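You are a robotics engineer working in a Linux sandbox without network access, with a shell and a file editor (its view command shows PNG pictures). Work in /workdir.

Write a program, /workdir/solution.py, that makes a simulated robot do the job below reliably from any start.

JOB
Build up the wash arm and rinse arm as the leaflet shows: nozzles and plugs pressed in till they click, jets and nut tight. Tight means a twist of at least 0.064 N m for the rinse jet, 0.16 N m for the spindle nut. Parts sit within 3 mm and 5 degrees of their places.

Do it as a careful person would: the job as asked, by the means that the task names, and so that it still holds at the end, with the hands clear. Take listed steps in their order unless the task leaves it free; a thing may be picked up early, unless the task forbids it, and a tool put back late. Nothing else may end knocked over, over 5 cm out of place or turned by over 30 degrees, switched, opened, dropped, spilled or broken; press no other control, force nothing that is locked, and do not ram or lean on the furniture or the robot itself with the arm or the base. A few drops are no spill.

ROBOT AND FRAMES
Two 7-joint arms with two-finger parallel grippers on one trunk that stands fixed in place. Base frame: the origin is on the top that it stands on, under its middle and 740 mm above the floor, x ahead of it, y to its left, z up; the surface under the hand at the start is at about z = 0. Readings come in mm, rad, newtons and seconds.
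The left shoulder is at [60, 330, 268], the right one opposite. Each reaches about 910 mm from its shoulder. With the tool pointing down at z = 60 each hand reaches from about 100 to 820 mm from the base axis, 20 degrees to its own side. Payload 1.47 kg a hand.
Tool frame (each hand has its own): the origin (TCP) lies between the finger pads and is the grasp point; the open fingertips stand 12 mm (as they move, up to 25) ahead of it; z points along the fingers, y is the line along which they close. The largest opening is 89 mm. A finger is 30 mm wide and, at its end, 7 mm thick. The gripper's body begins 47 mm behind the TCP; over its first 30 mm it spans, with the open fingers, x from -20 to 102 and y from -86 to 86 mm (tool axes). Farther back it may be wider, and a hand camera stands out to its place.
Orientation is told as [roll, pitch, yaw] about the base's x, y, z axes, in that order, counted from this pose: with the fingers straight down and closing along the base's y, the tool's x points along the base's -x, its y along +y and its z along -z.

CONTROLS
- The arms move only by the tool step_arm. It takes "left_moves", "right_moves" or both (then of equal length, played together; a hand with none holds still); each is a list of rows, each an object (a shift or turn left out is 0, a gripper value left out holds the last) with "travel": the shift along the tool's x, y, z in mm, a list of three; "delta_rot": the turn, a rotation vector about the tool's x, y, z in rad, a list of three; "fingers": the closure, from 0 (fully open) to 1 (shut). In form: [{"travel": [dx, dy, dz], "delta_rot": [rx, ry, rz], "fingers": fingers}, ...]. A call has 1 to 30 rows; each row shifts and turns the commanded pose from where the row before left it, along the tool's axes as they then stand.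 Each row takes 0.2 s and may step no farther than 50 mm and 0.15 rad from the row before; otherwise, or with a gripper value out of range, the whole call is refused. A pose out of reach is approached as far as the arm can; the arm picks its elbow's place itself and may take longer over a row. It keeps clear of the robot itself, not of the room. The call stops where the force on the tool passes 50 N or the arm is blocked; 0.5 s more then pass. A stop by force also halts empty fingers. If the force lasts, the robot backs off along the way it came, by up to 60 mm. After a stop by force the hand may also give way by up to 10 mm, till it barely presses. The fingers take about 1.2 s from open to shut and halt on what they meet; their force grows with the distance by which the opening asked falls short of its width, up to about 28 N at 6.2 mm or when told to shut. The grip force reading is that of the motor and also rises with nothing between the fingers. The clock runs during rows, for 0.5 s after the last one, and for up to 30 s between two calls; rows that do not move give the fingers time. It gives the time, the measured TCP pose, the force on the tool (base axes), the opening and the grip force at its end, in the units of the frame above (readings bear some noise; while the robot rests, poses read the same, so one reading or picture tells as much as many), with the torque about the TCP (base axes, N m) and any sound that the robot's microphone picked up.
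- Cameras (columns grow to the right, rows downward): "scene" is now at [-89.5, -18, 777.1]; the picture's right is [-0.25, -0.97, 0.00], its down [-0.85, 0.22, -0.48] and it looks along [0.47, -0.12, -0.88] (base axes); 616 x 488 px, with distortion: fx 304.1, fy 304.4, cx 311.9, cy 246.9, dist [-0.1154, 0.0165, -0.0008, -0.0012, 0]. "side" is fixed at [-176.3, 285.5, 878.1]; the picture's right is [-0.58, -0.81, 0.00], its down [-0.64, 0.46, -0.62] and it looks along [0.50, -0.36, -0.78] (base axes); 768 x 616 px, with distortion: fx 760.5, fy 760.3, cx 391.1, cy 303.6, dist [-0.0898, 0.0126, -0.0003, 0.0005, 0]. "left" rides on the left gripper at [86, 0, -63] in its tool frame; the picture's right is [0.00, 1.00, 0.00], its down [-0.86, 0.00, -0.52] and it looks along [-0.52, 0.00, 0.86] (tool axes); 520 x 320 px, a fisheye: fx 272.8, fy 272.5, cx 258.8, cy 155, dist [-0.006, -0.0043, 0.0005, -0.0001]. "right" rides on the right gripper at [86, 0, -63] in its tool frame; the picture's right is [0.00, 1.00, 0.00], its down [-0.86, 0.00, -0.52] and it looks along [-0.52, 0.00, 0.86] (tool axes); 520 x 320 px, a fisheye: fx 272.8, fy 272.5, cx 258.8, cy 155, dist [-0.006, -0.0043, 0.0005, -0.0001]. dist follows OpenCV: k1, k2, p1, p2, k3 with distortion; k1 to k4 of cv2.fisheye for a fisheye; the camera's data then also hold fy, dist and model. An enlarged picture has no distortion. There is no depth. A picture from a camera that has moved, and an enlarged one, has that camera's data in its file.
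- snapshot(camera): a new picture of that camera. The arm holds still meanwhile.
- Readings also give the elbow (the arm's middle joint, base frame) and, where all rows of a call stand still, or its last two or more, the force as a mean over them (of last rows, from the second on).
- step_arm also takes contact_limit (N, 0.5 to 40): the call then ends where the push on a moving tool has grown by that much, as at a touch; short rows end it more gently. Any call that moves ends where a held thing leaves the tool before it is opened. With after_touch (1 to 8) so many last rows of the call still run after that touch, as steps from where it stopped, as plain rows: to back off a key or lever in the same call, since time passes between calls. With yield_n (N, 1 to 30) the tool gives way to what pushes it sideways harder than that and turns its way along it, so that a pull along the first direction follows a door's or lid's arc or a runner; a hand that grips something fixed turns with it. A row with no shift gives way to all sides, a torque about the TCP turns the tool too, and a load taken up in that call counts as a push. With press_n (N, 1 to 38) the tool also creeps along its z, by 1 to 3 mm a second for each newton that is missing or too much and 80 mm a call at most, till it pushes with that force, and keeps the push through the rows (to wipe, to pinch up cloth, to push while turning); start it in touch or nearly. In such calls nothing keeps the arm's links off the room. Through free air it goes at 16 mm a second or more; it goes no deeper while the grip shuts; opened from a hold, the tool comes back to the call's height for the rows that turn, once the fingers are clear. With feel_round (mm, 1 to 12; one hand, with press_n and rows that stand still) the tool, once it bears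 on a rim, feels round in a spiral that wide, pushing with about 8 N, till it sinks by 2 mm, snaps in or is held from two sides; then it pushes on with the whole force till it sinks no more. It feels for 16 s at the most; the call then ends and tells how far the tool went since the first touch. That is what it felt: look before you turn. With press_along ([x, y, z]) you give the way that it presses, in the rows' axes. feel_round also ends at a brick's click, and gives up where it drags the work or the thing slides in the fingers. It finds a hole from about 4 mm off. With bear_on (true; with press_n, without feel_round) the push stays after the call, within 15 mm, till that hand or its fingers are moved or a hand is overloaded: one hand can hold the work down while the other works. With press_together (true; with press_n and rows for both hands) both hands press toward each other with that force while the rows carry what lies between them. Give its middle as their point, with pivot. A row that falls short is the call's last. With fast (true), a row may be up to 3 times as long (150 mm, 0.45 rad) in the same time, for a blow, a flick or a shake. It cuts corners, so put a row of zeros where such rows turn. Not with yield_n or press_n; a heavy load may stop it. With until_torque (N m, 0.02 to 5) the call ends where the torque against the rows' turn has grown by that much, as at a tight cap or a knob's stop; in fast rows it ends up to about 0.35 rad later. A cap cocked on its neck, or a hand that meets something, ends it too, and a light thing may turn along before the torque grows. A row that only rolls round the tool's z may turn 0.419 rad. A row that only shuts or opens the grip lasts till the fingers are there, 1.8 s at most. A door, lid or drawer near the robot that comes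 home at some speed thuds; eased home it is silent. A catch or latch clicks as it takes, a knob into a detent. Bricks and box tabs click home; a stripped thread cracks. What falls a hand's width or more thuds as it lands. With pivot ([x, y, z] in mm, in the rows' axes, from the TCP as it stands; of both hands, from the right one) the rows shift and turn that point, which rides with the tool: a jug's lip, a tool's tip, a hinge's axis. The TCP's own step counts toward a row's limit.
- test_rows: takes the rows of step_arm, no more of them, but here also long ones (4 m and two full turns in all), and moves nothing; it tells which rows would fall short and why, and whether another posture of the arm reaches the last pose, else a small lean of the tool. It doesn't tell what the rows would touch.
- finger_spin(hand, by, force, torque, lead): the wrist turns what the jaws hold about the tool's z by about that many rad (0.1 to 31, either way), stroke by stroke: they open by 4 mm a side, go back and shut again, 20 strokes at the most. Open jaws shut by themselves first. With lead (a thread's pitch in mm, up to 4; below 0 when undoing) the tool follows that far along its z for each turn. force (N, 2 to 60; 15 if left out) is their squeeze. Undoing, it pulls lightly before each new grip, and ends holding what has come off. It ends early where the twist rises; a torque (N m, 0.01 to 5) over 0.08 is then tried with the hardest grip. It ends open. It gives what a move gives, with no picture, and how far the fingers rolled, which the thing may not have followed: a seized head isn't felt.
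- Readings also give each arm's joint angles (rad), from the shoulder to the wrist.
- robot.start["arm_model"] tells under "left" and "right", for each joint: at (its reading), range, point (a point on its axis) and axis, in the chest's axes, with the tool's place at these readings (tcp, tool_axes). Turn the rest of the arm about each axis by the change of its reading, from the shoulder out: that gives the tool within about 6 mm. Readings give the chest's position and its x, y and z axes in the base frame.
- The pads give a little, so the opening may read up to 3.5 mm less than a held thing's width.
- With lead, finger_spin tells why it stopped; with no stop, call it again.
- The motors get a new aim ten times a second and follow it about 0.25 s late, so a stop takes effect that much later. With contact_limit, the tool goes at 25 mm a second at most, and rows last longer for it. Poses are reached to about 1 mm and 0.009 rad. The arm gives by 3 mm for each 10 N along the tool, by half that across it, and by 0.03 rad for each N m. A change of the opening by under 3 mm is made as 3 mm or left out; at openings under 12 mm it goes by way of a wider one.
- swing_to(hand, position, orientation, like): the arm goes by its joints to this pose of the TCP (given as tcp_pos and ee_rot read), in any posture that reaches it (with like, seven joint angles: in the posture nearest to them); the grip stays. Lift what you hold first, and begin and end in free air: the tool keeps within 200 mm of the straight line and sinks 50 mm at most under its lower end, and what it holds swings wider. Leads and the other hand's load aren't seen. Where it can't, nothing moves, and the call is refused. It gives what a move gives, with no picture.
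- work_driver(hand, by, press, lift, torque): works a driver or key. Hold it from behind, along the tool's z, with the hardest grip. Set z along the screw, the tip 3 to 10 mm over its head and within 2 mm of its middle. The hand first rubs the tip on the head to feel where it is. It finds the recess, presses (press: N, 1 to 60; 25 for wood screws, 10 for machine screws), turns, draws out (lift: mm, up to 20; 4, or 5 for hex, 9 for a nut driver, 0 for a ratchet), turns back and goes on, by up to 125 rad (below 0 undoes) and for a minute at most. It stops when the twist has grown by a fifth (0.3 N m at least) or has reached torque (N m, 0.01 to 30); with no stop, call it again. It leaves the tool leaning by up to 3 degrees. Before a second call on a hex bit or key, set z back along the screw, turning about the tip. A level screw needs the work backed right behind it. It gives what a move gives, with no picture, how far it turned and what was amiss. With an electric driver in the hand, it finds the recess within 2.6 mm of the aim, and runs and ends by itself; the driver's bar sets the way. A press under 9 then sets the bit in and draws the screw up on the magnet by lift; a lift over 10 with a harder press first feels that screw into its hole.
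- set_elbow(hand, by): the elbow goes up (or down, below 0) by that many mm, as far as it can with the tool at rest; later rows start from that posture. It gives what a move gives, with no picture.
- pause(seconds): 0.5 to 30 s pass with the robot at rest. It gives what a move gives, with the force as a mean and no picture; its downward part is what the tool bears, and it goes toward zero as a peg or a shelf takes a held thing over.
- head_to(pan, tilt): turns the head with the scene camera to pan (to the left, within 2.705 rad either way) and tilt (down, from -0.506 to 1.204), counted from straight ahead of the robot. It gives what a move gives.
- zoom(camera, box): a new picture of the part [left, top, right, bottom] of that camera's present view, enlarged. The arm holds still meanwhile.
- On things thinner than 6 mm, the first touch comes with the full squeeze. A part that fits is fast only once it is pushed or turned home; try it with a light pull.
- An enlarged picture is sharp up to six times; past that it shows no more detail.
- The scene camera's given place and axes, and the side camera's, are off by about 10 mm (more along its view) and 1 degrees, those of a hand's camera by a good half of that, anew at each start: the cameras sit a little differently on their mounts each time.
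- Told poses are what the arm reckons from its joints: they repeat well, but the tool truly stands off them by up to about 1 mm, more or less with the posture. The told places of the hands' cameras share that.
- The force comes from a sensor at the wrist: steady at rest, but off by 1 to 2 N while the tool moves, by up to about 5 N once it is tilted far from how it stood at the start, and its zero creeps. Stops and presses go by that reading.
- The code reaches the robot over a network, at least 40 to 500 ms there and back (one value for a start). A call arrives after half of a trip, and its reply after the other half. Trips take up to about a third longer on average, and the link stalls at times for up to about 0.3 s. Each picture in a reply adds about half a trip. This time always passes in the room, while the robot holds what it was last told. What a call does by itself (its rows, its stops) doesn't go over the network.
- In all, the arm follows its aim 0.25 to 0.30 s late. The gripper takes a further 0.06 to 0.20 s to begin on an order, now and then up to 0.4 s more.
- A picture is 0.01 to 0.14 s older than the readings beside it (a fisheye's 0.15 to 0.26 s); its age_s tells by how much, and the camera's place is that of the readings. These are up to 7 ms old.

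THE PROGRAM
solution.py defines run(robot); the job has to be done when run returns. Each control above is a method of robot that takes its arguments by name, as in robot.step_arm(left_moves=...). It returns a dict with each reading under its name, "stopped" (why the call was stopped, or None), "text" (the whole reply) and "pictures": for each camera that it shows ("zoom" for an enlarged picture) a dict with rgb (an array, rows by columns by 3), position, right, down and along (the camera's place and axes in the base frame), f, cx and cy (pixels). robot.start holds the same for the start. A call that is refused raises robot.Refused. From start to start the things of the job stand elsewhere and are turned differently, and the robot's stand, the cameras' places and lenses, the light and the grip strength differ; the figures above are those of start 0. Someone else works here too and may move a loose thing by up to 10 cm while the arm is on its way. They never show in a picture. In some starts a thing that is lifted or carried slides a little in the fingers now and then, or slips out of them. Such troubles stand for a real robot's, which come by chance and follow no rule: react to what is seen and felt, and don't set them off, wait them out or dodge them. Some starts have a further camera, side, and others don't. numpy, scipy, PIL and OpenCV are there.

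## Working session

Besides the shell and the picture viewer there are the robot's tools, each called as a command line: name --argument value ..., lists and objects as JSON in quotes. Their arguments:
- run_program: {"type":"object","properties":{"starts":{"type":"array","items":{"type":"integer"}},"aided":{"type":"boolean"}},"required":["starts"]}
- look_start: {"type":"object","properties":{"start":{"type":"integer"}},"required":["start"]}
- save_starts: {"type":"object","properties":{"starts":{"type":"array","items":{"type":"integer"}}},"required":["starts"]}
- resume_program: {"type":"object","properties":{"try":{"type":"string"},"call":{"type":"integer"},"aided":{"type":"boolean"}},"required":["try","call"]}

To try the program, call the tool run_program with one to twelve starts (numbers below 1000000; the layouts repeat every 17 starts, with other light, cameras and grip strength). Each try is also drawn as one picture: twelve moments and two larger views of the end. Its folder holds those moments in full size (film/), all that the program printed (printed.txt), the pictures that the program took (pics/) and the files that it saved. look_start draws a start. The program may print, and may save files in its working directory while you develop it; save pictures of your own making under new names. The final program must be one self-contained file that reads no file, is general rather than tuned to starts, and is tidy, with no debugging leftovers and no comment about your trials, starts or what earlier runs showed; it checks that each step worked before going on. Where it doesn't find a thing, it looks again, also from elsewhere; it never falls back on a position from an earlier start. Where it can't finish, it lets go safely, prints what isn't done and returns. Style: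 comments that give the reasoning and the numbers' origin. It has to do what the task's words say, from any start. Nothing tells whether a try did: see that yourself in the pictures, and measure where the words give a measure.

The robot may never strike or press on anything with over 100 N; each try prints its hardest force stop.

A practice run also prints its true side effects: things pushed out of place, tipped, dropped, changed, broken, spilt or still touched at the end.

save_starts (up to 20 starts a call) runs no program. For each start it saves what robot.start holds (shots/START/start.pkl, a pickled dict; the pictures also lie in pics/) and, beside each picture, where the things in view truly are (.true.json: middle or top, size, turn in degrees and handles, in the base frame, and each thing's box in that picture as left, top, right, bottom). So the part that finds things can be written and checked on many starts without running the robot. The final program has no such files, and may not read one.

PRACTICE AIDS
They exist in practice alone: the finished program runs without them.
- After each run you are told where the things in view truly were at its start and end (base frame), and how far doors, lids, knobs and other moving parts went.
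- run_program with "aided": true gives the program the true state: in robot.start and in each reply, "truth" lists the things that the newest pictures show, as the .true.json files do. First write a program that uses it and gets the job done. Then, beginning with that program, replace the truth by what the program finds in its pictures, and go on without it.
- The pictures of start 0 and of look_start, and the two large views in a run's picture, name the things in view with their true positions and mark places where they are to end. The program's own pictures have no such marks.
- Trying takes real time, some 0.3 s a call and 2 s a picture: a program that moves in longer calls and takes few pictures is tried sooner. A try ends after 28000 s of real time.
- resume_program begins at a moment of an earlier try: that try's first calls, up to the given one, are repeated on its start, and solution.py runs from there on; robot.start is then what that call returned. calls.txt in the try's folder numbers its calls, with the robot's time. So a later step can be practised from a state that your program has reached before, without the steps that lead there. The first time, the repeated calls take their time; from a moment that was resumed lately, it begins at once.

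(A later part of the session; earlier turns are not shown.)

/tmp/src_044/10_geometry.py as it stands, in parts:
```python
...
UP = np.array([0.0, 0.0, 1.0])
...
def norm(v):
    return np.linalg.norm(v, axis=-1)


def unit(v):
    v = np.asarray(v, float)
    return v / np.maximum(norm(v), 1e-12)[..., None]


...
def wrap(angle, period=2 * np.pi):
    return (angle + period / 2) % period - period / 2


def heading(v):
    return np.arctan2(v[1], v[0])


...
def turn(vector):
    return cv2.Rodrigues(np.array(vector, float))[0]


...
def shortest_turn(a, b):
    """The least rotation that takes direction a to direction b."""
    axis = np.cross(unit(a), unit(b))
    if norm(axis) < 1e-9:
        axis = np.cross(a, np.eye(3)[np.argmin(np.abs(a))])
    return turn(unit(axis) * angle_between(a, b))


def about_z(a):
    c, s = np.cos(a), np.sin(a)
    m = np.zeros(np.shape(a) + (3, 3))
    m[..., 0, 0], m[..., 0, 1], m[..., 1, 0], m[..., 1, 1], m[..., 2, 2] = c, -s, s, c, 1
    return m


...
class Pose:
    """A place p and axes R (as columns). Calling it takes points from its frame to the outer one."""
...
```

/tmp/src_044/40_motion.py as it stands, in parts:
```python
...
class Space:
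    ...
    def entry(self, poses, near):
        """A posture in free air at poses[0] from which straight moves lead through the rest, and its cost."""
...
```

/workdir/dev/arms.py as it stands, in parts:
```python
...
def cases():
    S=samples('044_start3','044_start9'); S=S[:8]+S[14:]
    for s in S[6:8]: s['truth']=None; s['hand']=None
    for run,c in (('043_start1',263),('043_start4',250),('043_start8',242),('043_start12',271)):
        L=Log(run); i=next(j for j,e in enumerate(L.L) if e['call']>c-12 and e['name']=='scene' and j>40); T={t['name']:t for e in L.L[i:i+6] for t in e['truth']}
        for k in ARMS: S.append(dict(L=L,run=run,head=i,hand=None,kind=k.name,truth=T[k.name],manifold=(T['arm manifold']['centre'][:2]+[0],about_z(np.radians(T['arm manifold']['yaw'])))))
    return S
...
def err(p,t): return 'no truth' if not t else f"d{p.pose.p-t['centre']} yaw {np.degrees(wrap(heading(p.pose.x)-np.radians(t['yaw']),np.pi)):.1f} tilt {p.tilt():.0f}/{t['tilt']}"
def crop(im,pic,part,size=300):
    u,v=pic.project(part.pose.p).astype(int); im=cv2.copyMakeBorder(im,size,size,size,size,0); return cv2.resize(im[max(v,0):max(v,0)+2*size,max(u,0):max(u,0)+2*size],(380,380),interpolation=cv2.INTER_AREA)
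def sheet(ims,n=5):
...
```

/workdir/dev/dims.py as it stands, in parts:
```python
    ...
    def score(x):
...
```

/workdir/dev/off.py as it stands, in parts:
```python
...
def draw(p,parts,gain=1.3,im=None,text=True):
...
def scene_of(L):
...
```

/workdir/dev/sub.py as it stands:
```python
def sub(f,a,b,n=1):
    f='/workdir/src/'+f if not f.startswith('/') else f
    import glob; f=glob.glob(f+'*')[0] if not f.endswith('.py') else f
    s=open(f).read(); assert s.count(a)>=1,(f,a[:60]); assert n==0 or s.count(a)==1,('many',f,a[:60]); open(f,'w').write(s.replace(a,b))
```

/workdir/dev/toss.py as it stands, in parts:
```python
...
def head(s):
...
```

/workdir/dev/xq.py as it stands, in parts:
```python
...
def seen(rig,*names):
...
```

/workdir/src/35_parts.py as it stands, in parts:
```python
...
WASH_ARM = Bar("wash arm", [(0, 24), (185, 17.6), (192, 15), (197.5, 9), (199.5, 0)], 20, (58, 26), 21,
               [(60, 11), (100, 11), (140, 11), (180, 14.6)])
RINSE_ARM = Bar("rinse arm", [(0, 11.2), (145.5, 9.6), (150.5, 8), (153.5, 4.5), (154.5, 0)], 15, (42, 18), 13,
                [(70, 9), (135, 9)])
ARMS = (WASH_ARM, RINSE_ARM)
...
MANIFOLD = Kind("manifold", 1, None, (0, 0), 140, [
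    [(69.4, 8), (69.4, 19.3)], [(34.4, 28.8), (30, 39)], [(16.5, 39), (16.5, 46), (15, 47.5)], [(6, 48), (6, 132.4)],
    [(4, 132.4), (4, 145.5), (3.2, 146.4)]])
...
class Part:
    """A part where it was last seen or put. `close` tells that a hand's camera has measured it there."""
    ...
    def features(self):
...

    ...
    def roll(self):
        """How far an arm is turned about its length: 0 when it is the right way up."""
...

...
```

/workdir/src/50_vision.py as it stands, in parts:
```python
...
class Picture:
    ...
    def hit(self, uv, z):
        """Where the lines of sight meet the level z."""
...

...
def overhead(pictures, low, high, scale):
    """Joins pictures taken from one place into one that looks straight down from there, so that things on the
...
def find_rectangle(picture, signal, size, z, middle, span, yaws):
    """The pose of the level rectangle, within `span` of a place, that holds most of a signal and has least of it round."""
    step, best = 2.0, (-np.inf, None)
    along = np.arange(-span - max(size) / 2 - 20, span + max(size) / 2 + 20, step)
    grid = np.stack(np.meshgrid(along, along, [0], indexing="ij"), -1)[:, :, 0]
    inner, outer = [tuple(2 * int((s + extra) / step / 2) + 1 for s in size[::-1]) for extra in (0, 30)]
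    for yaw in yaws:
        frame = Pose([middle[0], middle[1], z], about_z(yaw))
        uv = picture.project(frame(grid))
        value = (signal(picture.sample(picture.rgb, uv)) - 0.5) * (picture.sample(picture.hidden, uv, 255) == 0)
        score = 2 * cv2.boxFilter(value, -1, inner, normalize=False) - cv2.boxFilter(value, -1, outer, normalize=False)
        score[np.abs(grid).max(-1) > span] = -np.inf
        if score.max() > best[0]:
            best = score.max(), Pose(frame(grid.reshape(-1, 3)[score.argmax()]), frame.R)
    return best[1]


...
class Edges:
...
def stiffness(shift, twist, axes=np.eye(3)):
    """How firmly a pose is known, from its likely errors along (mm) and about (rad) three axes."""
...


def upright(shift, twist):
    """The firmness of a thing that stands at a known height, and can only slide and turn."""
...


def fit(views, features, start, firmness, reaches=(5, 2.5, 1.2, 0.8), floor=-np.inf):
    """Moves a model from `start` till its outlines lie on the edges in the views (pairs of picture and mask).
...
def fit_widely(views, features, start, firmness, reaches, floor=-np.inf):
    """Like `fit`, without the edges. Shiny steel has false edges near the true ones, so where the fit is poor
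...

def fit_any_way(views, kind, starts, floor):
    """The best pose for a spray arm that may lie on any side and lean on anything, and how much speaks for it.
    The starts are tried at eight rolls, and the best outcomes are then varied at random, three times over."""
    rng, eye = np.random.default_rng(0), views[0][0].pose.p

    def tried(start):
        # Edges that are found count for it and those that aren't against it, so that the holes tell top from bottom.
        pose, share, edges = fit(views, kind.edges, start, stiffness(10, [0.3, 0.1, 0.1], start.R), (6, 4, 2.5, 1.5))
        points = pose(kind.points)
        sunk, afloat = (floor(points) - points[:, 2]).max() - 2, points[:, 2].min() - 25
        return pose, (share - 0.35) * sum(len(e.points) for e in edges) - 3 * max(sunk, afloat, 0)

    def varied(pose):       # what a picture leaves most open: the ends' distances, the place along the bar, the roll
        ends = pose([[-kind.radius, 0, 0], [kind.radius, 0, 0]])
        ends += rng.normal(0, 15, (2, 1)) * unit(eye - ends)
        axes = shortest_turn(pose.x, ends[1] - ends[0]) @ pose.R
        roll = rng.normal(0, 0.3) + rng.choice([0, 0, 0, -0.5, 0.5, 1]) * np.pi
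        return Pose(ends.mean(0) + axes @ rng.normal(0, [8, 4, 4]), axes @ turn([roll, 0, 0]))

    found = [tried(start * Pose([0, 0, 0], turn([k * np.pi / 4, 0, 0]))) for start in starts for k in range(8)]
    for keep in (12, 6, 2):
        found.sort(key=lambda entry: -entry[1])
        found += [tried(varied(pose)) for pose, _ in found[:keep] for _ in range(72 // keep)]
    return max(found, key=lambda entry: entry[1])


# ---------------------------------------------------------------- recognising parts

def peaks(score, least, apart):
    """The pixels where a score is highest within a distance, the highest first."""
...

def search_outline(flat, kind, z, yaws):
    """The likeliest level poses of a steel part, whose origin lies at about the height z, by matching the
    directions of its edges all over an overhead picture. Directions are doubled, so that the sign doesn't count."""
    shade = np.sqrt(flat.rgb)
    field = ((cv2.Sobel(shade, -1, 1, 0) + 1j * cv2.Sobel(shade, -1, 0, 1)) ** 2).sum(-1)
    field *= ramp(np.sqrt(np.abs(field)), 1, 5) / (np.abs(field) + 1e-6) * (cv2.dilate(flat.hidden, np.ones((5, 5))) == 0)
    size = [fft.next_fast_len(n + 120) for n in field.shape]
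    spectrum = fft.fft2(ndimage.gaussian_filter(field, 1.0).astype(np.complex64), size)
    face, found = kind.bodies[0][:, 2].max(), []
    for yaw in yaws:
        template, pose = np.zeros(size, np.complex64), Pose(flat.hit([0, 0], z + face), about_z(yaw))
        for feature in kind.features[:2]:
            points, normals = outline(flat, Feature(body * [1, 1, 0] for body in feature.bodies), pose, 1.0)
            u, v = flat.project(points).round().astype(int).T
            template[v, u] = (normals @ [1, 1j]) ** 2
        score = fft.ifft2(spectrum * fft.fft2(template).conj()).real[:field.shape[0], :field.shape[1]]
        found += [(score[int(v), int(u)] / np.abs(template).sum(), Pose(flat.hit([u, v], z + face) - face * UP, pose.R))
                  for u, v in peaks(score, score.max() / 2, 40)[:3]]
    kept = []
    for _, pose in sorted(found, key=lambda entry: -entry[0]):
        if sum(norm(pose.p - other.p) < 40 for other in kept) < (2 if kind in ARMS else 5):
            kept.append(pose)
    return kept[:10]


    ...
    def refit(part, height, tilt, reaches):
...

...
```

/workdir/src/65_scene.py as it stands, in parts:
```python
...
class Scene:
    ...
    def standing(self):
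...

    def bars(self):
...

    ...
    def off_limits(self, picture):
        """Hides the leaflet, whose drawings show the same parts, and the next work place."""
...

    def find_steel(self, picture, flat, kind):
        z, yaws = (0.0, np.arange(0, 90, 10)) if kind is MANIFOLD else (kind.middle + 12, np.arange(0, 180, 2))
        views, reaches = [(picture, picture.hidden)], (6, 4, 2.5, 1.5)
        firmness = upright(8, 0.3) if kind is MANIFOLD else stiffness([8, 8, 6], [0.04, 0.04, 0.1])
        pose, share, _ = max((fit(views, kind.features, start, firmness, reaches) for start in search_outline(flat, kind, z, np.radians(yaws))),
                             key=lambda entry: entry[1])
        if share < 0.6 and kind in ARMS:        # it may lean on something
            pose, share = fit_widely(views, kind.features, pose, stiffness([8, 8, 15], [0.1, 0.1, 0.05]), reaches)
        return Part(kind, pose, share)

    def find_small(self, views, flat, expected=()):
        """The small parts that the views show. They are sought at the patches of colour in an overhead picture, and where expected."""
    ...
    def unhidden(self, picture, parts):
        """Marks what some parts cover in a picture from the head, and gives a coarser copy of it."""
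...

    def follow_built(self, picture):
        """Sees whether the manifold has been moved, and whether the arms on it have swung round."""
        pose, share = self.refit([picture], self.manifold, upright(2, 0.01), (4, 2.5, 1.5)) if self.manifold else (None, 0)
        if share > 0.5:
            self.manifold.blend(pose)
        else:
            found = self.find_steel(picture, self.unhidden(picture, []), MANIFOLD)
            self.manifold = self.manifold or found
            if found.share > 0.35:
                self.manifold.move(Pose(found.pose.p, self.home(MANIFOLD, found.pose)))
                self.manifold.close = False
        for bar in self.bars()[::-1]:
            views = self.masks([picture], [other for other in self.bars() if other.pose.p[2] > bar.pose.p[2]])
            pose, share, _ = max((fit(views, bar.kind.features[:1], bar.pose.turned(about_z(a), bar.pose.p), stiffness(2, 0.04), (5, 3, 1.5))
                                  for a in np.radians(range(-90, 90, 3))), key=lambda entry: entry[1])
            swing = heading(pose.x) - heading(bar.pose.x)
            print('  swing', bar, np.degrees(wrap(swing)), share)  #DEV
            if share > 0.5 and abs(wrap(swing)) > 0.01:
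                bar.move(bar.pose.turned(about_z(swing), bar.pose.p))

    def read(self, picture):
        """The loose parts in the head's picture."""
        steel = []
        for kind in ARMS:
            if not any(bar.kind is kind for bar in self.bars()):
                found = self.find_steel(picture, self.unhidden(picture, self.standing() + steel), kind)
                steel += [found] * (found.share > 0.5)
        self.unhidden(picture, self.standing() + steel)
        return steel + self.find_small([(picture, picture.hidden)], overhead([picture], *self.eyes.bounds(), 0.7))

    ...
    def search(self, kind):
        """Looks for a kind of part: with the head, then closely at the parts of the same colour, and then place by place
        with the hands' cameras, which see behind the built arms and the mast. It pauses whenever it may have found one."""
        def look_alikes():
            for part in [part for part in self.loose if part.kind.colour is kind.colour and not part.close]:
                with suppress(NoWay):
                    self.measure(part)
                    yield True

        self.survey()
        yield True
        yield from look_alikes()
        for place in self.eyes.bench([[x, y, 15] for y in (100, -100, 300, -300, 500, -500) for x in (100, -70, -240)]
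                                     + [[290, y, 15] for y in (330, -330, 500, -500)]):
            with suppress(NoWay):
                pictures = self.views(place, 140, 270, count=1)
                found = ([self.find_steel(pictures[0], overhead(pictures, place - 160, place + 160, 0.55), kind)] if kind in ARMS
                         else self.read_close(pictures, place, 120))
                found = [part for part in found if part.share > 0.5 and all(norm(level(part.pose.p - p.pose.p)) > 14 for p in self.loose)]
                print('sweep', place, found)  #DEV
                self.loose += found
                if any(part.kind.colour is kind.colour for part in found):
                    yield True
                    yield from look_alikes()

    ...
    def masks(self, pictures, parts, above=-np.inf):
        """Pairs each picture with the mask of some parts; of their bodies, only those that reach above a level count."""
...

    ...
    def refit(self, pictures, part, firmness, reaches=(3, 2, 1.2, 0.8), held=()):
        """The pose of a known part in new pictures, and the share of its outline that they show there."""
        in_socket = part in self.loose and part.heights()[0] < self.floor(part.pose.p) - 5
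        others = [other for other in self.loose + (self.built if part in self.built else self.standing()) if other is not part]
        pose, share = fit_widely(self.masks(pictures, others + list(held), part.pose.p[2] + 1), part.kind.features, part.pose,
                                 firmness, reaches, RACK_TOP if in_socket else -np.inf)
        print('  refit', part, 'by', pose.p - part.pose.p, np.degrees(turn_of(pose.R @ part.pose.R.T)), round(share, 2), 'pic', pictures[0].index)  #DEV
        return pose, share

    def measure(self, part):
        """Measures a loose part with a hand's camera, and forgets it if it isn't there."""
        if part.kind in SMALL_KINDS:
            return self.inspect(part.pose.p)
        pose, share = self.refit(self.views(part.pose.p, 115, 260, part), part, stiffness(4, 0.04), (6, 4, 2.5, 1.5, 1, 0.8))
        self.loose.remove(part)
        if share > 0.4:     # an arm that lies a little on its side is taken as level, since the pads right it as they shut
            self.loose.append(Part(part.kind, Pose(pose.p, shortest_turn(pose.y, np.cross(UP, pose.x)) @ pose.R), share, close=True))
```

```bash
cd /workdir && cat dev/toss.py; cat dev/trace.py; cat dev/ck.py; ls runs/*/log.pkl | tr '\n' ' '; grep -h "refit \(wash\|rinse\)" runs/033_*/trace.txt | head -20
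```

```text
exec(open('/workdir/dev/off.py').read())
def say(*a): pass
def samples(*runs):
    out=[]
    for run in runs:
        L=Log(run)
        for s in pickle.load(open(L.dir+'/samples.pkl','rb')): s['L']=L; s['run']=run; out.append(s)
    return out
def head(s):
    L=s['L']; return overhead([L[j] for j in range(s['head'],s['head']+6)],L.bench.p+[-280,-630,0],L.bench.p+[260,620,0],1.4)


# ---- development tracing (not part of the final program)
import pickle, time, traceback
np.set_printoptions(precision=2, suppress=True, linewidth=170)
Picture.index = -1
LOG = []; MOVES = []; OUT = open('trace.txt', 'w'); CALLS = [0]; T0 = time.time()
def say(*a): print(f'[{CALLS[0]}]', *a, file=OUT, flush=True)
_call = Rig.call
def _traced(s, control, **a):
    CALLS[0] += 1; q0 = {h: s.joints(h) for h in HANDS}
    try: r = _call(s, control, **a)
    except NoWay as e: say('   REFUSED', control, str(e)[:150]); raise
    except Trouble as e:
        r = s.state; MOVES.append((CALLS[0], control, a, {k: v for k, v in r.items() if k not in ('pictures', 'text')}, r.get('text', ''))); say('   STOP!', control, str(e)[:110]); raise
    MOVES.append((CALLS[0], control, a, {k: v for k, v in r.items() if k not in ('pictures', 'text')}, r['text'] if r.get('stopped') or 'press_n' in a else ''))
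    if r.get('stopped') and 'as was asked' not in r['stopped']: say('   STOP', control, r['stopped'][:110])
    if control == 'swing_to':
        off = np.abs(s.joints(a['hand']) - a['like']).max()
        if off > 0.3 or r.get('stopped'): say('   swing off', a['hand'], q0[a['hand']], '->', np.array(a['like']), 'got', s.joints(a['hand']))
    for l in r['text'].split('\n'):
        if l.startswith('heard'): say('   >>', l)
    return r
Rig.call = _traced
_zoom = Eyes.zoom
def _zoomed(s, name, box):
    p = _zoom(s, name, box)
    LOG.append(dict(call=CALLS[0], name=name, pose=(p.pose.p, p.pose.R), f=p.f, centre=p.centre, white=s.cameras[name].white, hidden=cv2.imencode('.png', p.hidden)[1],
                    tool={h: (s.rig.pose(h).p, s.rig.pose(h).R, s.rig.opening(h)) for h in HANDS}, bench=None if s.bench is None else (s.bench.p, s.bench.R)))
    LOG[-1]['truth'] = MOVES[-1][3].get('truth')
    p.index = len(LOG) - 1
    return p
Eyes.zoom = _zoomed
def save_log(): pickle.dump(LOG, open('log.pkl', 'wb')); pickle.dump(MOVES, open('moves.pkl', 'wb'))

import pickle, io
def _names(): return {id(v): k for k, v in globals().items() if isinstance(v, (type, Kind, Solid)) and not k.startswith('_') and k.isidentifier() and (isinstance(v, type) and v.__module__ == Pose.__module__ or k.isupper())}
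def ckpt(job, name):
    names = _names()
    class P(pickle.Pickler):
        def persistent_id(s, o): return 'robot' if o is job.rig.robot else names.get(id(o))
    state = job.rig.state; job.rig.state = {k: v for k, v in state.items() if k not in ('pictures', 'truth', 'arm_model')}
    with open(f'ck_{name}.pkl', 'wb') as f: P(f).dump(job)
    job.rig.state = state
def unpack(data, robot):
    class U(pickle.Unpickler):
        def persistent_load(s, k): return robot if k == 'robot' else globals()[k]
    job = U(io.BytesIO(data)).load()
    if not hasattr(job.eyes, 'off_limits'): job.eyes.set_bench(job.eyes.bench)
    if not hasattr(job.rig, 'leeway'): job.rig.leeway = 0.0
    return job
runs/005_start0/log.pkl runs/006_start0/log.pkl runs/007_start0/log.pkl runs/012_start5/log.pkl runs/013_start5/log.pkl runs/014_start5/log.pkl runs/015_start5/log.pkl runs/017_start5/log.pkl runs/018_start5/log.pkl runs/022_start5/log.pkl runs/023_start0/log.pkl runs/023_start1/log.pkl runs/024_start0/log.pkl runs/024_start14/log.pkl runs/024_start3/log.pkl runs/024_start6/log.pkl runs/024_start9/log.pkl runs/026_start0/log.pkl runs/026_start2/log.pkl runs/026_start5/log.pkl runs/027_start0/log.pkl runs/027_start2/log.pkl runs/027_start5/log.pkl runs/028_start0/log.pkl runs/029_start0/log.pkl runs/029_start2/log.pkl runs/029_start5/log.pkl runs/029_start9/log.pkl runs/030_start0/log.pkl runs/030_start1/log.pkl runs/030_start14/log.pkl runs/030_start15/log.pkl runs/030_start2/log.pkl runs/030_start3/log.pkl runs/030_start4/log.pkl runs/030_start5/log.pkl runs/030_start6/log.pkl runs/030_start9/log.pkl runs/031_start1/log.pkl runs/031_start10/log.pkl runs/031_start3/log.pkl runs/031_start7/log.pkl runs/031_start8/log.pkl runs/032_start34/log.pkl runs/032_start35/log.pkl runs/032_start37/log.pkl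 runs/032_start38/log.pkl runs/032_start40/log.pkl runs/032_start41/log.pkl runs/032_start43/log.pkl runs/032_start45/log.pkl runs/032_start46/log.pkl runs/032_start48/log.pkl runs/032_start49/log.pkl runs/032_start50/log.pkl runs/033_start51/log.pkl runs/033_start52/log.pkl runs/033_start53/log.pkl runs/033_start54/log.pkl runs/033_start56/log.pkl runs/033_start57/log.pkl runs/033_start59/log.pkl runs/033_start60/log.pkl runs/033_start61/log.pkl runs/033_start62/log.pkl runs/033_start64/log.pkl runs/033_start65/log.pkl runs/034_start53/log.pkl runs/035_start2/log.pkl runs/036_start2/log.pkl runs/037_start2/log.pkl runs/040_start2/log.pkl runs/041_start2/log.pkl runs/042_start2/log.pkl runs/043_start1/log.pkl runs/043_start12/log.pkl runs/043_start4/log.pkl runs/043_start8/log.pkl runs/044_start3/log.pkl runs/044_start9/log.pkl [227]   refit wash[493.4 -14.1  32.3] t1 a90 s0.94? by [ 1.1   0.55 -2.64] [0.24 0.73 0.31] 0.88 pic 50
[231]   refit wash[494.5 -13.6  29.6] t0 a90 s0.88 by [ 0.57 -0.63 -0.01] [-0.04  0.04 -0.03] 0.87 pic 52
[258]   refit wash[ 369.1 -100.2   69. ] t0 a90 s0.88 by [ 0.09 -0.04  0.08] [-0.12 -0.94 -0.23] 0.77 pic 54
[400]   refit wash[ 368.9 -100.    69. ] t0 a90 s0.88 by [-0.37 -0.35  0.  ] [-0.01 -0.   -0.17] 0.78 pic 79
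[409]   refit wash[ 368.9 -100.1   69. ] t0 a90 s0.88 by [-0.22  0.21 -0.  ] [-0.    0.   -1.05] 0.86 pic 80
[507]   refit wash[ 368.9 -100.1   69. ] t0 a90 s0.88 by [-0.59 -0.08  0.  ] [-0.01 -0.   -0.5 ] 0.72 pic 91
[514]   refit wash[ 368.9 -100.1   69. ] t0 a90 s0.88 by [ 0.23  0.35 -0.  ] [ 0.    0.   -0.75] 0.84 pic 92
[666]   refit wash[ 368.9 -100.2   69. ] t0 a89 s0.88 by [-1.24  0.22  0.  ] [-0.01 -0.    0.75] 0.77 pic 116
[673]   refit wash[ 368.9 -100.1   69. ] t0 a90 s0.88 by [ 1.28  0.64 -0.  ] [-0.    0.   -0.46] 1.0 pic 117
[759]   refit wash[ 368.9 -100.1   69. ] t0 a90 s0.88 by [-1.18  2.46 -0.  ] [-0.03  0.   -1.27] 0.82 pic 124
[767]   refit wash[ 368.9 -100.1   69. ] t0 a90 s0.88 by [-0.23  0.92  0.  ] [-0.01  0.    0.64] 0.91 pic 125
[839]   refit wash[ 368.9 -100.1   69. ] t0 a90 s0.88 by [-1.38  2.01 -0.  ] [-0.03 -0.    0.58] 0.81 pic 132
[848]   refit wash[ 368.9 -100.1   69. ] t0 a90 s0.88 by [-0.8  0.8  0. ] [-0.    0.    0.88] 0.87 pic 133
[1007]   refit wash[368.4 -99.8  69. ] t0 a91 s0.88 by [-0.92  1.85 -0.  ] [-0.01 -0.   -0.14] 0.88 pic 172
[1039]   refit wash[367.6 -97.9  69. ] t0 a90 s0.88 by [-0.53  0.11 -0.  ] [-0.01 -0.    0.61] 0.82 pic 183
[1073]   refit wash[367.3 -97.9  69. ] t0 a91 s0.88 by [ 0.21  0.12 -0.  ] [-0.02 -0.    0.17] 0.81 pic 194
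[1131]   refit wash[368.7 -99.8  69. ] t0 a125 s0.88 by [-1.74  1.61 -0.  ] [-0.02 -0.01 -0.17] 0.81 pic 201
[1141]   refit wash[368.7 -99.8  69. ] t0 a90 s0.88 by [ 0.   -0.51  0.  ] [-0.01 -0.    0.68] 0.88 pic 202
[1194]   refit wash[368.7 -99.8  69. ] t0 a90 s0.88 by [-1.57  2.08 -0.  ] [-0.03 -0.    0.03] 0.82 pic 206
[1203]   refit wash[368.7 -99.8  69. ] t0 a90 s0.88 by [-1.24 -0.27  0.  ] [-0.01  0.    0.44] 0.9 pic 207
```

```bash
cd /workdir && rm -rf /tmp/src_045 && cp -r src /tmp/src_045 && python3 - <<'P'
exec(open('/workdir/dev/sub.py').read())
sub('50', '''    """The best pose for a spray arm that may lie on any side and lean on anything, and how much speaks for it.
    The starts are tried at eight rolls, and the best outcomes are then varied at random, three times over."""''',
'''    """The best fit of a spray arm that may lie on any side and lean on anything. The starts are tried at eight rolls,
    and the best outcomes are then varied at random, three times over. Stray edges score up to 70, a real arm 90 or more."""''')
sub('50', '''    return max(found, key=lambda entry: entry[1])


# ---------------------------------------------------------------- recognising parts''', '''    pose, score = max(found, key=lambda entry: entry[1])
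    return Part(kind, pose, score / 150)


# ---------------------------------------------------------------- recognising parts''')
sub('50', '''def search_outline(flat, kind, z, yaws):
    """The likeliest level poses of a steel part, whose origin lies at about the height z, by matching the
    directions of its edges all over an overhead picture. Directions are doubled, so that the sign doesn't count."""
''', '''def search_outline(flat, kind):
    """The likeliest level poses of a steel part, by matching the directions of its edges all over an overhead picture.
    Directions are doubled, so that the sign doesn't count."""
    z, yaws = (kind.middle + 12, range(0, 180, 2)) if kind in ARMS else (0.0, range(0, 90, 10))
''')
sub('50', '''    for yaw in yaws:
        template, pose =''', '''    for yaw in np.radians(yaws):
        template, pose =''')
sub('50', '''< (2 if kind in ARMS else 5):
            kept.append(pose)
    return kept[:10]''', '''< 4:
            kept.append(pose)
    return kept[:20]''')
sub('65', '''    def find_steel(self, picture, flat, kind):
        z, yaws = (0.0, np.arange(0, 90, 10)) if kind is MANIFOLD else (kind.middle + 12, np.arange(0, 180, 2))
        views, reaches = [(picture, picture.hidden)], (6, 4, 2.5, 1.5)
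        firmness = upright(8, 0.3) if kind is MANIFOLD else stiffness([8, 8, 6], [0.04, 0.04, 0.1])
        pose, share, _ = max((fit(views, kind.features, start, firmness, reaches) for start in search_outline(flat, kind, z, np.radians(yaws))),
                             key=lambda entry: entry[1])
        if share < 0.6 and kind in ARMS:        # it may lean on something
            pose, share = fit_widely(views, kind.features, pose, stiffness([8, 8, 15], [0.1, 0.1, 0.05]), reaches)
        return Part(kind, pose, share)
''', '''    def find_manifold(self, picture):
        fits = [fit([(picture, picture.hidden)], MANIFOLD.features, start, upright(8, 0.3), (6, 4, 2.5, 1.5))
                for start in search_outline(self.unhidden(picture, []), MANIFOLD)]
        return Part(MANIFOLD, *max(fits, key=lambda entry: entry[1])[:2])

    def find_arm(self, picture, flat, kind):
        return fit_any_way([(picture, picture.hidden)], kind, search_outline(flat, kind), self.floor)
''')
sub('65', '''            found = self.find_steel(picture, self.unhidden(picture, []), MANIFOLD)
''', '''            found = self.find_manifold(picture)
''')
sub('65', '''        """The loose parts in the head's picture."""
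        steel = []
        for kind in ARMS:
            if not any(bar.kind is kind for bar in self.bars()):
                found = self.find_steel(picture, self.unhidden(picture, self.standing() + steel), kind)
                steel += [found] * (found.share > 0.5)
        self.unhidden(picture, self.standing() + steel)
        return steel + self.find_small(''', '''        """The loose parts in the head's picture. One arm may pass for a piece of the other, so the plainer one comes first."""
        kinds, arms = [kind for kind in ARMS if not any(bar.kind is kind for bar in self.bars())], []
        while kinds:
            flat = self.unhidden(picture, self.standing() + arms)
            found = max((self.find_arm(picture, flat, kind) for kind in kinds), key=lambda part: part.share)
            kinds.remove(found.kind)
            arms += [found] * (found.share > 0.5)
        self.unhidden(picture, self.standing() + arms)
        return arms + self.find_small(''')
sub('65', '''self.find_steel(pictures[0], overhead(''', '''self.find_arm(pictures[0], overhead(''')
sub('65', '''part.pose.p[2] + 1), part.kind.features, part.pose,''', '''part.pose.p[2] + 1), part.features(), part.pose,''')
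sub('65', '''        pose, share = self.refit(self.views(part.pose.p, 115, 260, part), part, stiffness(4, 0.04), (6, 4, 2.5, 1.5, 1, 0.8))
        self.loose.remove(part)
        if share > 0.4:     # an arm that lies a little on its side is taken as level, since the pads right it as they shut
            self.loose.append(Part(part.kind, Pose(pose.p, shortest_turn(pose.y, np.cross(UP, pose.x)) @ pose.R), share, close=True))''',
'''        pictures = self.views(part.pose.p, 115, 260, part)
        self.loose.remove(part)
        found = self.read_arm(pictures, part)
        print('measured', part, '->', found, 'roll', np.degrees(found.roll()).round(), 'pic', pictures[0].index)  #DEV
        self.loose += [found] * (found.share > 0.5)

    def read_arm(self, pictures, seen):
        """A loose arm in a hand's pictures. The head, which has seen it, can't well tell how far off it is."""
        views, sight = self.masks(pictures, self.loose + self.standing(), seen.pose.p[2] + 1), unit(self.eyes.head.p - seen.pose.p)
        part = fit_any_way(views, seen.kind, [seen.pose + d * sight for d in range(-30, 31, 10)], self.floor)
        part.pose, part.close = fit(views, part.features(), part.pose, stiffness(4, 0.04), (2.5, 1.5, 1, 0.8))[0], True
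        lean = wrap(part.roll(), np.pi / 2)
        if abs(lean) < np.radians(15):      # the pads right it as they shut
            part.pose = part.pose * Pose([0, 0, 0], turn([-lean, 0, 0]))
        return part''')
P
cat > /tmp/a.py <<'P'
exec(open('/workdir/dev/arms.py').read())
ims=[]; C=cases(); part=int(sys.argv[1])
for pair in list(zip(C[::2],C[1::2]))[part::2]:
    s=pair[0]; S=scene_of(s['L']); pic=head(s); S.eyes.head=Pose(*s['L'].L[s['head']]['pose']); S.manifold=Part(MANIFOLD,Pose(*s["manifold"])); S.off_limits(pic); t0=time.time()
    S.find_small=lambda *a: []
    res={p.kind.name:p for p in S.read(pic)}; t1=time.time()
    for s in pair:
        if s['kind'] not in res: print(s['run'],s['head'],s['kind'],'MISSING'); continue
        new=res[s['kind']]; kind=new.kind; line=f"{s['run']} {s['head']} {kind.name[:5]} head {new.share*150:.0f} {err(new,s['truth'])} {t1-t0:.0f}s"
        if s["hand"] and len(sys.argv)>2:
            P=[s['L'][s['hand']+j] for j in (0,1)]; S.loose=[p for p in res.values() if p is not new]; t2=time.time()
            new=S.read_arm(P,new)
            line+=f" | hand {new.share*150:.0f} {err(new,s['truth'])} roll {np.degrees(new.roll()):.0f} {time.time()-t2:.0f}s"
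        print(line,flush=True)
P
(OMP_NUM_THREADS=1 python3 /tmp/a.py 0 h > /tmp/a0.txt 2>&1 & OMP_NUM_THREADS=1 python3 /tmp/a.py 1 h > /tmp/a1.txt 2>&1; wait); cat /tmp/a0.txt /tmp/a1.txt
```

```text
Traceback (most recent call last):
  File "/tmp/a.py", line 6, in <module>
    res={p.kind.name:p for p in S.read(pic)}; t1=time.time()
                                ~~~~~~^^^^^
  File "<string>", line 1600, in read
TypeError: can't multiply sequence by non-int of type 'numpy.bool'
044_start3 37 wash  head 229 d[-2.49  0.06  3.14] yaw -0.2 tilt 1/0 16s | hand 453 d[-1.67  1.79  1.26] yaw -0.4 tilt 0/0 roll 0 6s
044_start3 37 rinse head 146 d[-6.06 -4.68 10.67] yaw -0.8 tilt 12/0 16s | hand 256 d[ 0.   -0.95 -1.03] yaw -0.6 tilt 0/0 roll -0 5s
Traceback (most recent call last):
  File "/tmp/a.py", line 6, in <module>
    res={p.kind.name:p for p in S.read(pic)}; t1=time.time()
                                ~~~~~~^^^^^
  File "<string>", line 1600, in read
TypeError: can't multiply sequence by non-int of type 'numpy.bool'
```

```bash
cd /workdir && python3 - <<'P'
exec(open('/workdir/dev/sub.py').read())
sub('50', '''    return Part(kind, pose, score / 150)''', '''    return Part(kind, pose, float(score) / 150)''')
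P
(OMP_NUM_THREADS=1 python3 /tmp/a.py 0 h > /tmp/a0.txt 2>&1 & OMP_NUM_THREADS=1 python3 /tmp/a.py 1 h > /tmp/a1.txt 2>&1; wait); cat /tmp/a0.txt /tmp/a1.txt
```

```text
044_start3 27 wash  head 222 d[ 0.42 -0.45 -3.24] yaw -0.4 tilt 28/28 15s | hand 376 d[-0.85 -0.48 -0.66] yaw -0.7 tilt 27/28 roll -27 6s
044_start3 27 rinse head 166 d[ 2.83  1.13 -7.02] yaw 1.7 tilt 10/10 15s | hand 299 d[-1.01 -0.84 -0.3 ] yaw 0.2 tilt 2/10 roll 0 5s
044_start3 47 wash  head 190 d[-1.74 -0.47  0.  ] yaw 0.6 tilt 164/164 15s | hand 307 d[-1.91  0.39  0.4 ] yaw 0.1 tilt 164/164 roll -164 6s
044_start3 47 rinse head 164 d[ 1.5   0.9  -4.24] yaw -0.3 tilt 4/3 15s | hand 296 d[-0.53 -0.51 -0.5 ] yaw 0.5 tilt 2/3 roll -0 5s
044_start9 27 wash  head 141 d[-1.12 -0.13  0.08] yaw 0.3 tilt 171/170 15s | hand 252 d[ 1.2  -0.03  0.06] yaw 0.2 tilt 177/170 roll 180 6s
044_start9 27 rinse arm MISSING
044_start9 47 wash  head 183 d[-0.72 -0.75 -0.14] yaw 0.4 tilt 174/174 15s | hand 273 d[-1.03 -1.27  0.68] yaw -1.0 tilt 179/174 roll -180 6s
044_start9 47 rinse head 139 d[-2.77  0.28  2.7 ] yaw -0.0 tilt 179/180 15s | hand 195 d[ 0.06 -0.76 -1.2 ] yaw -1.5 tilt 179/180 roll 180 5s
044_start9 67 wash  head 152 d[ 0.12 -0.24  0.09] yaw -0.4 tilt 178/180 15s | hand 210 d[ 0.54 -0.24 -0.64] yaw -1.3 tilt 180/180 roll 180 6s
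044_start9 67 rinse head 93 d[ 13.13  -7.55 -19.78] yaw -1.6 tilt 172/169 15s | hand 182 d[ 0.32 -0.17 -0.44] yaw -0.8 tilt 173/169 roll -180 5s
044_start9 87 wash  head 307 d[-0.94 -0.32 -0.85] yaw -0.0 tilt 2/1 15s | hand 425 d[-0.72 -1.14 -0.16] yaw -0.4 tilt 1/1 roll -0 6s
044_start9 87 rinse arm MISSING
043_start4 49 wash  head 189 d[-2.09 -0.71  2.22] yaw -0.4 tilt 42/41 16s
043_start4 49 rinse head 177 d[ 1.05 -1.51 -5.27] yaw -0.2 tilt 2/0 16s
043_start12 55 wash  head 162 d[-2.15  1.04  0.67] yaw -0.1 tilt 176/180 16s
043_start12 55 rinse head 176 d[-0.6   0.48 -3.58] yaw -0.9 tilt 3/0 16s
044_start3 37 wash  head 229 d[-2.49  0.06  3.14] yaw -0.2 tilt 1/0 15s | hand 453 d[-1.67  1.79  1.26] yaw -0.4 tilt 0/0 roll 0 6s
044_start3 37 rinse head 146 d[-6.06 -4.68 10.67] yaw -0.8 tilt 12/0 15s | hand 256 d[ 0.   -0.95 -1.03] yaw -0.6 tilt 0/0 roll -0 5s
044_start3 57 wash  head 186 no truth 14s
044_start3 57 rinse head 84 no truth 14s
044_start9 37 wash  head 123 d[-6.31  1.83  9.31] yaw -1.4 tilt 148/147 16s | hand 260 d[-1.63  0.5   2.5 ] yaw -1.3 tilt 147/147 roll -147 6s
044_start9 37 rinse head 176 d[ 2.3  -1.76 -3.73] yaw 1.2 tilt 3/5 16s | hand 272 d[ 0.23 -0.91 -0.59] yaw -0.7 tilt 3/5 roll 0 5s
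044_start9 57 wash  head 159 d[-1.51  0.05  2.97] yaw -1.6 tilt 171/171 15s | hand 268 d[ 0.16 -0.03  0.41] yaw -1.5 tilt 179/171 roll 180 6s
044_start9 57 rinse head 115 d[ 1.84 -0.89 -4.17] yaw -0.5 tilt 178/180 15s | hand 187 d[-0.02  0.02 -0.29] yaw -0.9 tilt 179/180 roll 180 5s
044_start9 77 wash  head 237 d[-0.64  0.5   1.53] yaw -0.1 tilt 12/10 16s | hand 247 d[ 0.52 -0.36  0.09] yaw -0.6 tilt 1/10 roll 0 6s
044_start9 77 rinse head 143 d[-1.59 -0.    0.8 ] yaw 0.6 tilt 176/177 16s | hand 213 d[-0.17 -1.35 -1.68] yaw -0.7 tilt 177/177 roll 180 5s
043_start1 50 wash  head 170 d[-1.56  0.91  0.24] yaw -0.9 tilt 158/157 16s
043_start1 50 rinse head 179 d[ 0.47  0.3  -0.37] yaw -0.3 tilt 17/10 16s
043_start8 50 wash  head 150 d[ 1.62  0.26 -1.48] yaw 1.6 tilt 177/180 16s
043_start8 50 rinse head 156 d[-0.62 -1.29 -0.48] yaw 0.1 tilt 3/3 16s
```

```bash
cd /workdir && cat > /tmp/b.py <<'P'
exec(open('/workdir/dev/arms.py').read())
ims=[]; C=cases()
for s in C:
    if s['run']=='044_start9' and s['head'] in (27,87) and s['kind']=='rinse arm':
        S=scene_of(s['L']); pic=head(s); S.manifold=Part(MANIFOLD,Pose(*s["manifold"])); S.off_limits(pic)
        flat=S.unhidden(pic,[S.manifold]); w=S.find_arm(pic,flat,WASH_ARM); flat=S.unhidden(pic,[S.manifold,w])
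        t=s['truth']; print(t['centre'],t['yaw'],t['tilt'],t['foot_top_z'])
        st=search_outline(flat,RINSE_ARM)
        for p in st: print('   ',p.p-t['centre'],np.degrees(wrap(heading(p.x)-np.radians(t['yaw']),np.pi)).round())
        f=S.find_arm(pic,flat,RINSE_ARM); print(f,f.share*150,err(f,t))
        g=fit_any_way([(pic,pic.hidden)],RINSE_ARM,[Pose(t['centre'],about_z(np.radians(t['yaw'])))],S.floor); print(g,g.share*150,err(g,t))
        ims.append(crop(bgr(pic,1.3),pic,g)); ims.append(crop(draw(pic,[f,g]),pic,g))
sheet(ims,2)
P
python3 /tmp/b.py
```

```text
[365.0, -179.0, 29.0] 43.0 90 [-4.0, 62.0]
    [-4.71  7.24 -8.  ] 3.0
    [-6.47  5.49 -8.  ] 1.0
    [   0.55 -162.85   -8.  ] -43.0
    [-188.83  135.25   -8.  ] 47.0
    [-187.08   14.25   -8.  ] 47.0
    [-187.08  135.25   -8.  ] 49.0
    [-187.08   14.25   -8.  ] 49.0
    [-187.08  133.49   -8.  ] 45.0
    [   0.55 -164.61   -8.  ] -45.0
    [-4.71  5.49 -8.  ] 5.0
    [ 53.15 761.26  -8.  ] -43.0
    [-18.74 499.98  -8.  ] -43.0
    [-1.2   0.23 -8.  ] 7.0
    [35.62 35.3  -8.  ] -3.0
    [ 75.95 763.01  -8.  ] -41.0
    [-166.04  356.19   -8.  ] 47.0
    [-176.56    1.98   -8.  ] 53.0
    [-18.74 508.75  -8.  ] -39.0
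    [-20.49 510.5   -8.  ] -37.0
    [-167.79  354.44   -8.  ] 45.0
rinse[ 190.2 -163.6   38.6] t96 a178 s0.44? 65.75797307217259 d[-174.81   15.4     9.64] yaw 43.6 tilt 96/90
rinse[ 364.9 -179.3   28.4] t92 a133 s1.01? 152.12436091493046 d[-0.1  -0.28 -0.59] yaw 0.3 tilt 92/90
[369.0, -340.0, 19.0] -6.0 147 [-9.0, 46.0]
    [-6.96 12.18  2.  ] 0.0
    [-1.7  10.42  2.  ] 2.0
    [-170.04  517.19    2.  ] -84.0
    [-170.04  162.98    2.  ] -84.0
    [-192.83  341.84    2.  ] -84.0
    [-191.08  366.39    2.  ] -86.0
    [-170.04  517.19    2.  ] -86.0
    [-170.04  517.19    2.  ] -82.0
    [-191.08  341.84    2.  ] -82.0
    [-191.08  175.25    2.  ] -82.0
    [-191.08  243.64    2.  ] -86.0
    [-24.49  10.42   2.  ] 4.0
    [ 49.15 922.26   2.  ] 6.0
    [-6.96 10.42  2.  ] -2.0
    [-180.56  161.23    2.  ] -78.0
    [ 71.95 924.01   2.  ] 8.0
    [-180.56  378.66    2.  ] -90.0
    [-178.8   162.98    2.  ] -80.0
    [ 78.96 915.24   2.  ] 2.0
    [-10.47 682.02   2.  ] 6.0
rinse[ 193.3 -171.    30.9] t96 a180 s0.45? 66.9119951465386 d[-175.71  168.98   11.94] yaw -84.4 tilt 96/147
rinse[ 370.  -341.    16.9] t146 a87 s0.63? 93.96567214182383 d[ 1.   -1.   -2.08] yaw -0.2 tilt 146/147
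```

View /tmp/v.png

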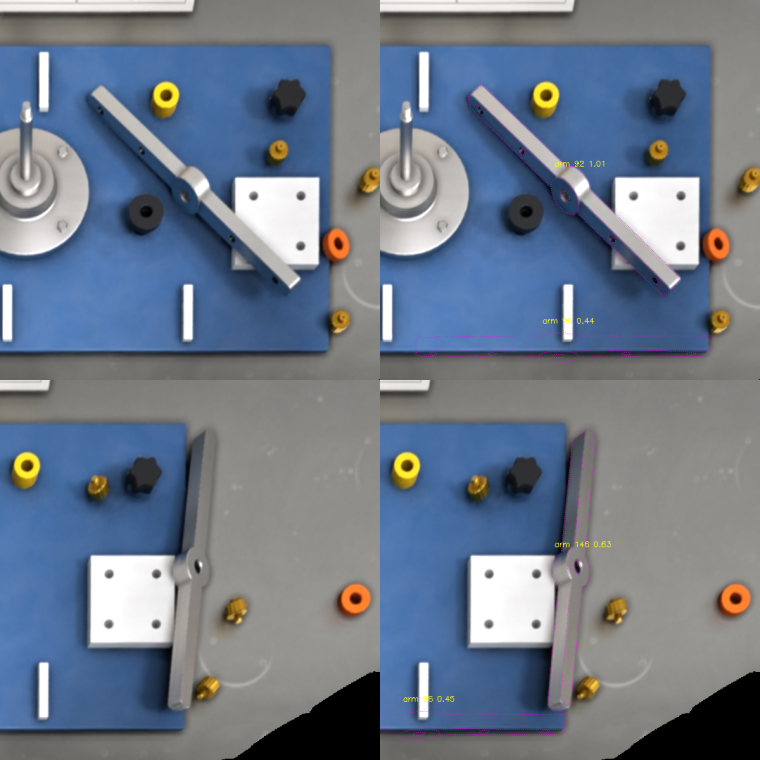

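```bash
cd /workdir && python3 - <<'P'
exec(open('/workdir/dev/sub.py').read())
sub('50', '''def fit_any_way(views, kind, starts, floor):''', '''def likeliest(found, count):
    """The best of some pairs of pose and score. Each place has its turn, as one straight edge gives many false matches."""
    poses = [pose for pose, _ in sorted(found, key=lambda entry: -entry[1])]
    places = np.array([pose.p for pose in poses])
    better_there = np.tril(norm(places[:, None] - places) < 50).sum(1)
    return [poses[i] for i in np.argsort(better_there, kind="stable")[:count]]


def fit_any_way(views, kind, starts, floor):''')
sub('50', '''    for keep in (12, 6, 2):
        found.sort(key=lambda entry: -entry[1])
        found += [tried(varied(pose)) for pose, _ in found[:keep] for _ in range(72 // keep)]
''', '''    for keep in (12, 6, 3, 1):
        found += [tried(varied(pose)) for pose in likeliest(found, keep) for _ in range(72 // keep)]
''')
sub('50', "three times over", "four times over")
sub('50', '''        found += [(score[int(v), int(u)] / np.abs(template).sum(), Pose(flat.hit([u, v], z + face) - face * UP, pose.R))
                  for u, v in peaks(score, score.max() / 2, 40)[:3]]
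    kept = []
    for _, pose in sorted(found, key=lambda entry: -entry[0]):
        if sum(norm(pose.p - other.p) < 40 for other in kept) < 4:
            kept.append(pose)
    return kept[:20]''', '''        found += [(Pose(flat.hit([u, v], z + face) - face * UP, pose.R), score[int(v), int(u)] / np.abs(template).sum())
                  for u, v in peaks(score, score.max() / 2, 40)[:3]]
    return likeliest(sorted(found, key=lambda entry: -entry[1])[:40], 16)''')
P
(OMP_NUM_THREADS=1 python3 /tmp/a.py 0 h > /tmp/a0.txt 2>&1 & OMP_NUM_THREADS=1 python3 /tmp/a.py 1 h > /tmp/a1.txt 2>&1; wait); cat /tmp/a0.txt /tmp/a1.txt
```

```text
044_start3 27 wash arm MISSING
044_start3 27 rinse head 166 d[ 3.52  1.48 -8.19] yaw 1.8 tilt 10/10 17s | hand 299 d[-1.01 -0.84 -0.3 ] yaw 0.2 tilt 2/10 roll -0 7s
044_start3 47 wash  head 190 d[-1.68 -0.48 -0.08] yaw 0.6 tilt 164/164 16s | hand 307 d[-1.91  0.38  0.4 ] yaw 0.1 tilt 164/164 roll -164 8s
044_start3 47 rinse head 164 d[ 1.58  0.92 -4.36] yaw -0.3 tilt 4/3 16s | hand 296 d[-0.53 -0.51 -0.5 ] yaw 0.5 tilt 2/3 roll -0 6s
044_start9 27 wash arm MISSING
044_start9 27 rinse head 106 d[-2.67  3.68  5.75] yaw 7.9 tilt 90/90 15s | hand -22 d[-15.32 -36.49  42.04] yaw 7.0 tilt 90/90 roll -90 6s
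044_start9 47 wash  head 184 d[ 0.2  -0.95 -1.49] yaw 0.5 tilt 174/174 15s | hand 274 d[-1.03 -1.27  0.68] yaw -1.0 tilt 179/174 roll -180 7s
044_start9 47 rinse head 139 d[-2.97  0.39  3.  ] yaw -0.1 tilt 179/180 15s | hand 195 d[ 0.05 -0.77 -1.19] yaw -1.5 tilt 179/180 roll -180 6s
044_start9 67 wash  head 152 d[-1.67  0.38  2.51] yaw -0.4 tilt 178/180 15s | hand 226 d[ 0.49 -0.2  -0.67] yaw -1.3 tilt 180/180 roll 180 7s
044_start9 67 rinse head 97 d[ 5.73 -3.67 -9.02] yaw -1.0 tilt 171/169 15s | hand 181 d[ 0.28 -0.15 -0.46] yaw -0.7 tilt 173/169 roll -180 6s
044_start9 87 wash  head 304 d[-0.32 -0.05 -1.97] yaw 0.1 tilt 2/1 16s | hand 431 d[-0.71 -1.14 -0.17] yaw -0.4 tilt 1/1 roll -0 8s
044_start9 87 rinse head 94 d[ 1.1  -1.   -2.06] yaw -0.2 tilt 146/147 16s | hand 167 d[-0.56  1.32  2.15] yaw -1.4 tilt 145/147 roll 145 6s
043_start4 49 wash  head 190 d[-2.11 -0.7   2.26] yaw -0.4 tilt 42/41 16s
043_start4 49 rinse head 178 d[ 1.08 -1.53 -5.35] yaw -0.3 tilt 2/0 16s
043_start12 55 wash  head 161 d[-1.39  1.31 -0.42] yaw -0.1 tilt 176/180 17s
043_start12 55 rinse head 176 d[-0.71  0.5  -3.33] yaw -0.8 tilt 3/0 17s
044_start3 37 wash  head 229 d[-2.57  0.09  3.23] yaw -0.2 tilt 1/0 16s | hand 453 d[-1.67  1.79  1.25] yaw -0.4 tilt 0/0 roll -0 8s
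044_start3 37 rinse head 163 d[-1.85 -1.45  1.1 ] yaw -0.5 tilt 7/0 16s | hand 256 d[ 0.   -0.95 -1.03] yaw -0.6 tilt 0/0 roll 0 6s
044_start3 57 wash  head 184 no truth 15s
044_start3 57 rinse head 107 no truth 15s
044_start9 37 wash  head 123 d[-3.63  0.64  4.74] yaw -0.7 tilt 148/147 16s | hand 261 d[-1.63  0.5   2.5 ] yaw -1.3 tilt 147/147 roll -147 7s
044_start9 37 rinse head 179 d[ 3.5  -2.3  -5.47] yaw 1.5 tilt 3/5 16s | hand 267 d[ 0.22 -0.92 -0.59] yaw -0.6 tilt 3/5 roll -0 7s
044_start9 57 wash  head 161 d[-0.7  -0.05  1.97] yaw -1.6 tilt 171/171 15s | hand 269 d[ 0.16 -0.03  0.41] yaw -1.5 tilt 179/171 roll -180 7s
044_start9 57 rinse head 116 d[ 1.37 -0.67 -3.45] yaw -0.4 tilt 178/180 15s | hand 189 d[-0.02  0.02 -0.3 ] yaw -0.9 tilt 179/180 roll 180 6s
044_start9 77 wash  head 239 d[-0.02  0.3   0.7 ] yaw -0.1 tilt 12/10 16s | hand 247 d[ 0.89 -0.25 -1.48] yaw -0.8 tilt 1/10 roll -0 8s
044_start9 77 rinse head 144 d[-1.42  0.03  0.76] yaw 1.2 tilt 175/177 16s | hand 215 d[-0.16 -1.35 -1.68] yaw -0.7 tilt 177/177 roll 180 6s
043_start1 50 wash  head 169 d[-1.37  0.92 -0.2 ] yaw -0.9 tilt 158/157 16s
043_start1 50 rinse head 179 d[ 0.7   0.46 -1.11] yaw -0.4 tilt 16/10 16s
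043_start8 50 wash  head 149 d[-3.98 -0.97  5.68] yaw 0.2 tilt 178/180 16s
043_start8 50 rinse head 156 d[-0.61 -1.27 -0.55] yaw 0.1 tilt 3/3 16s
```

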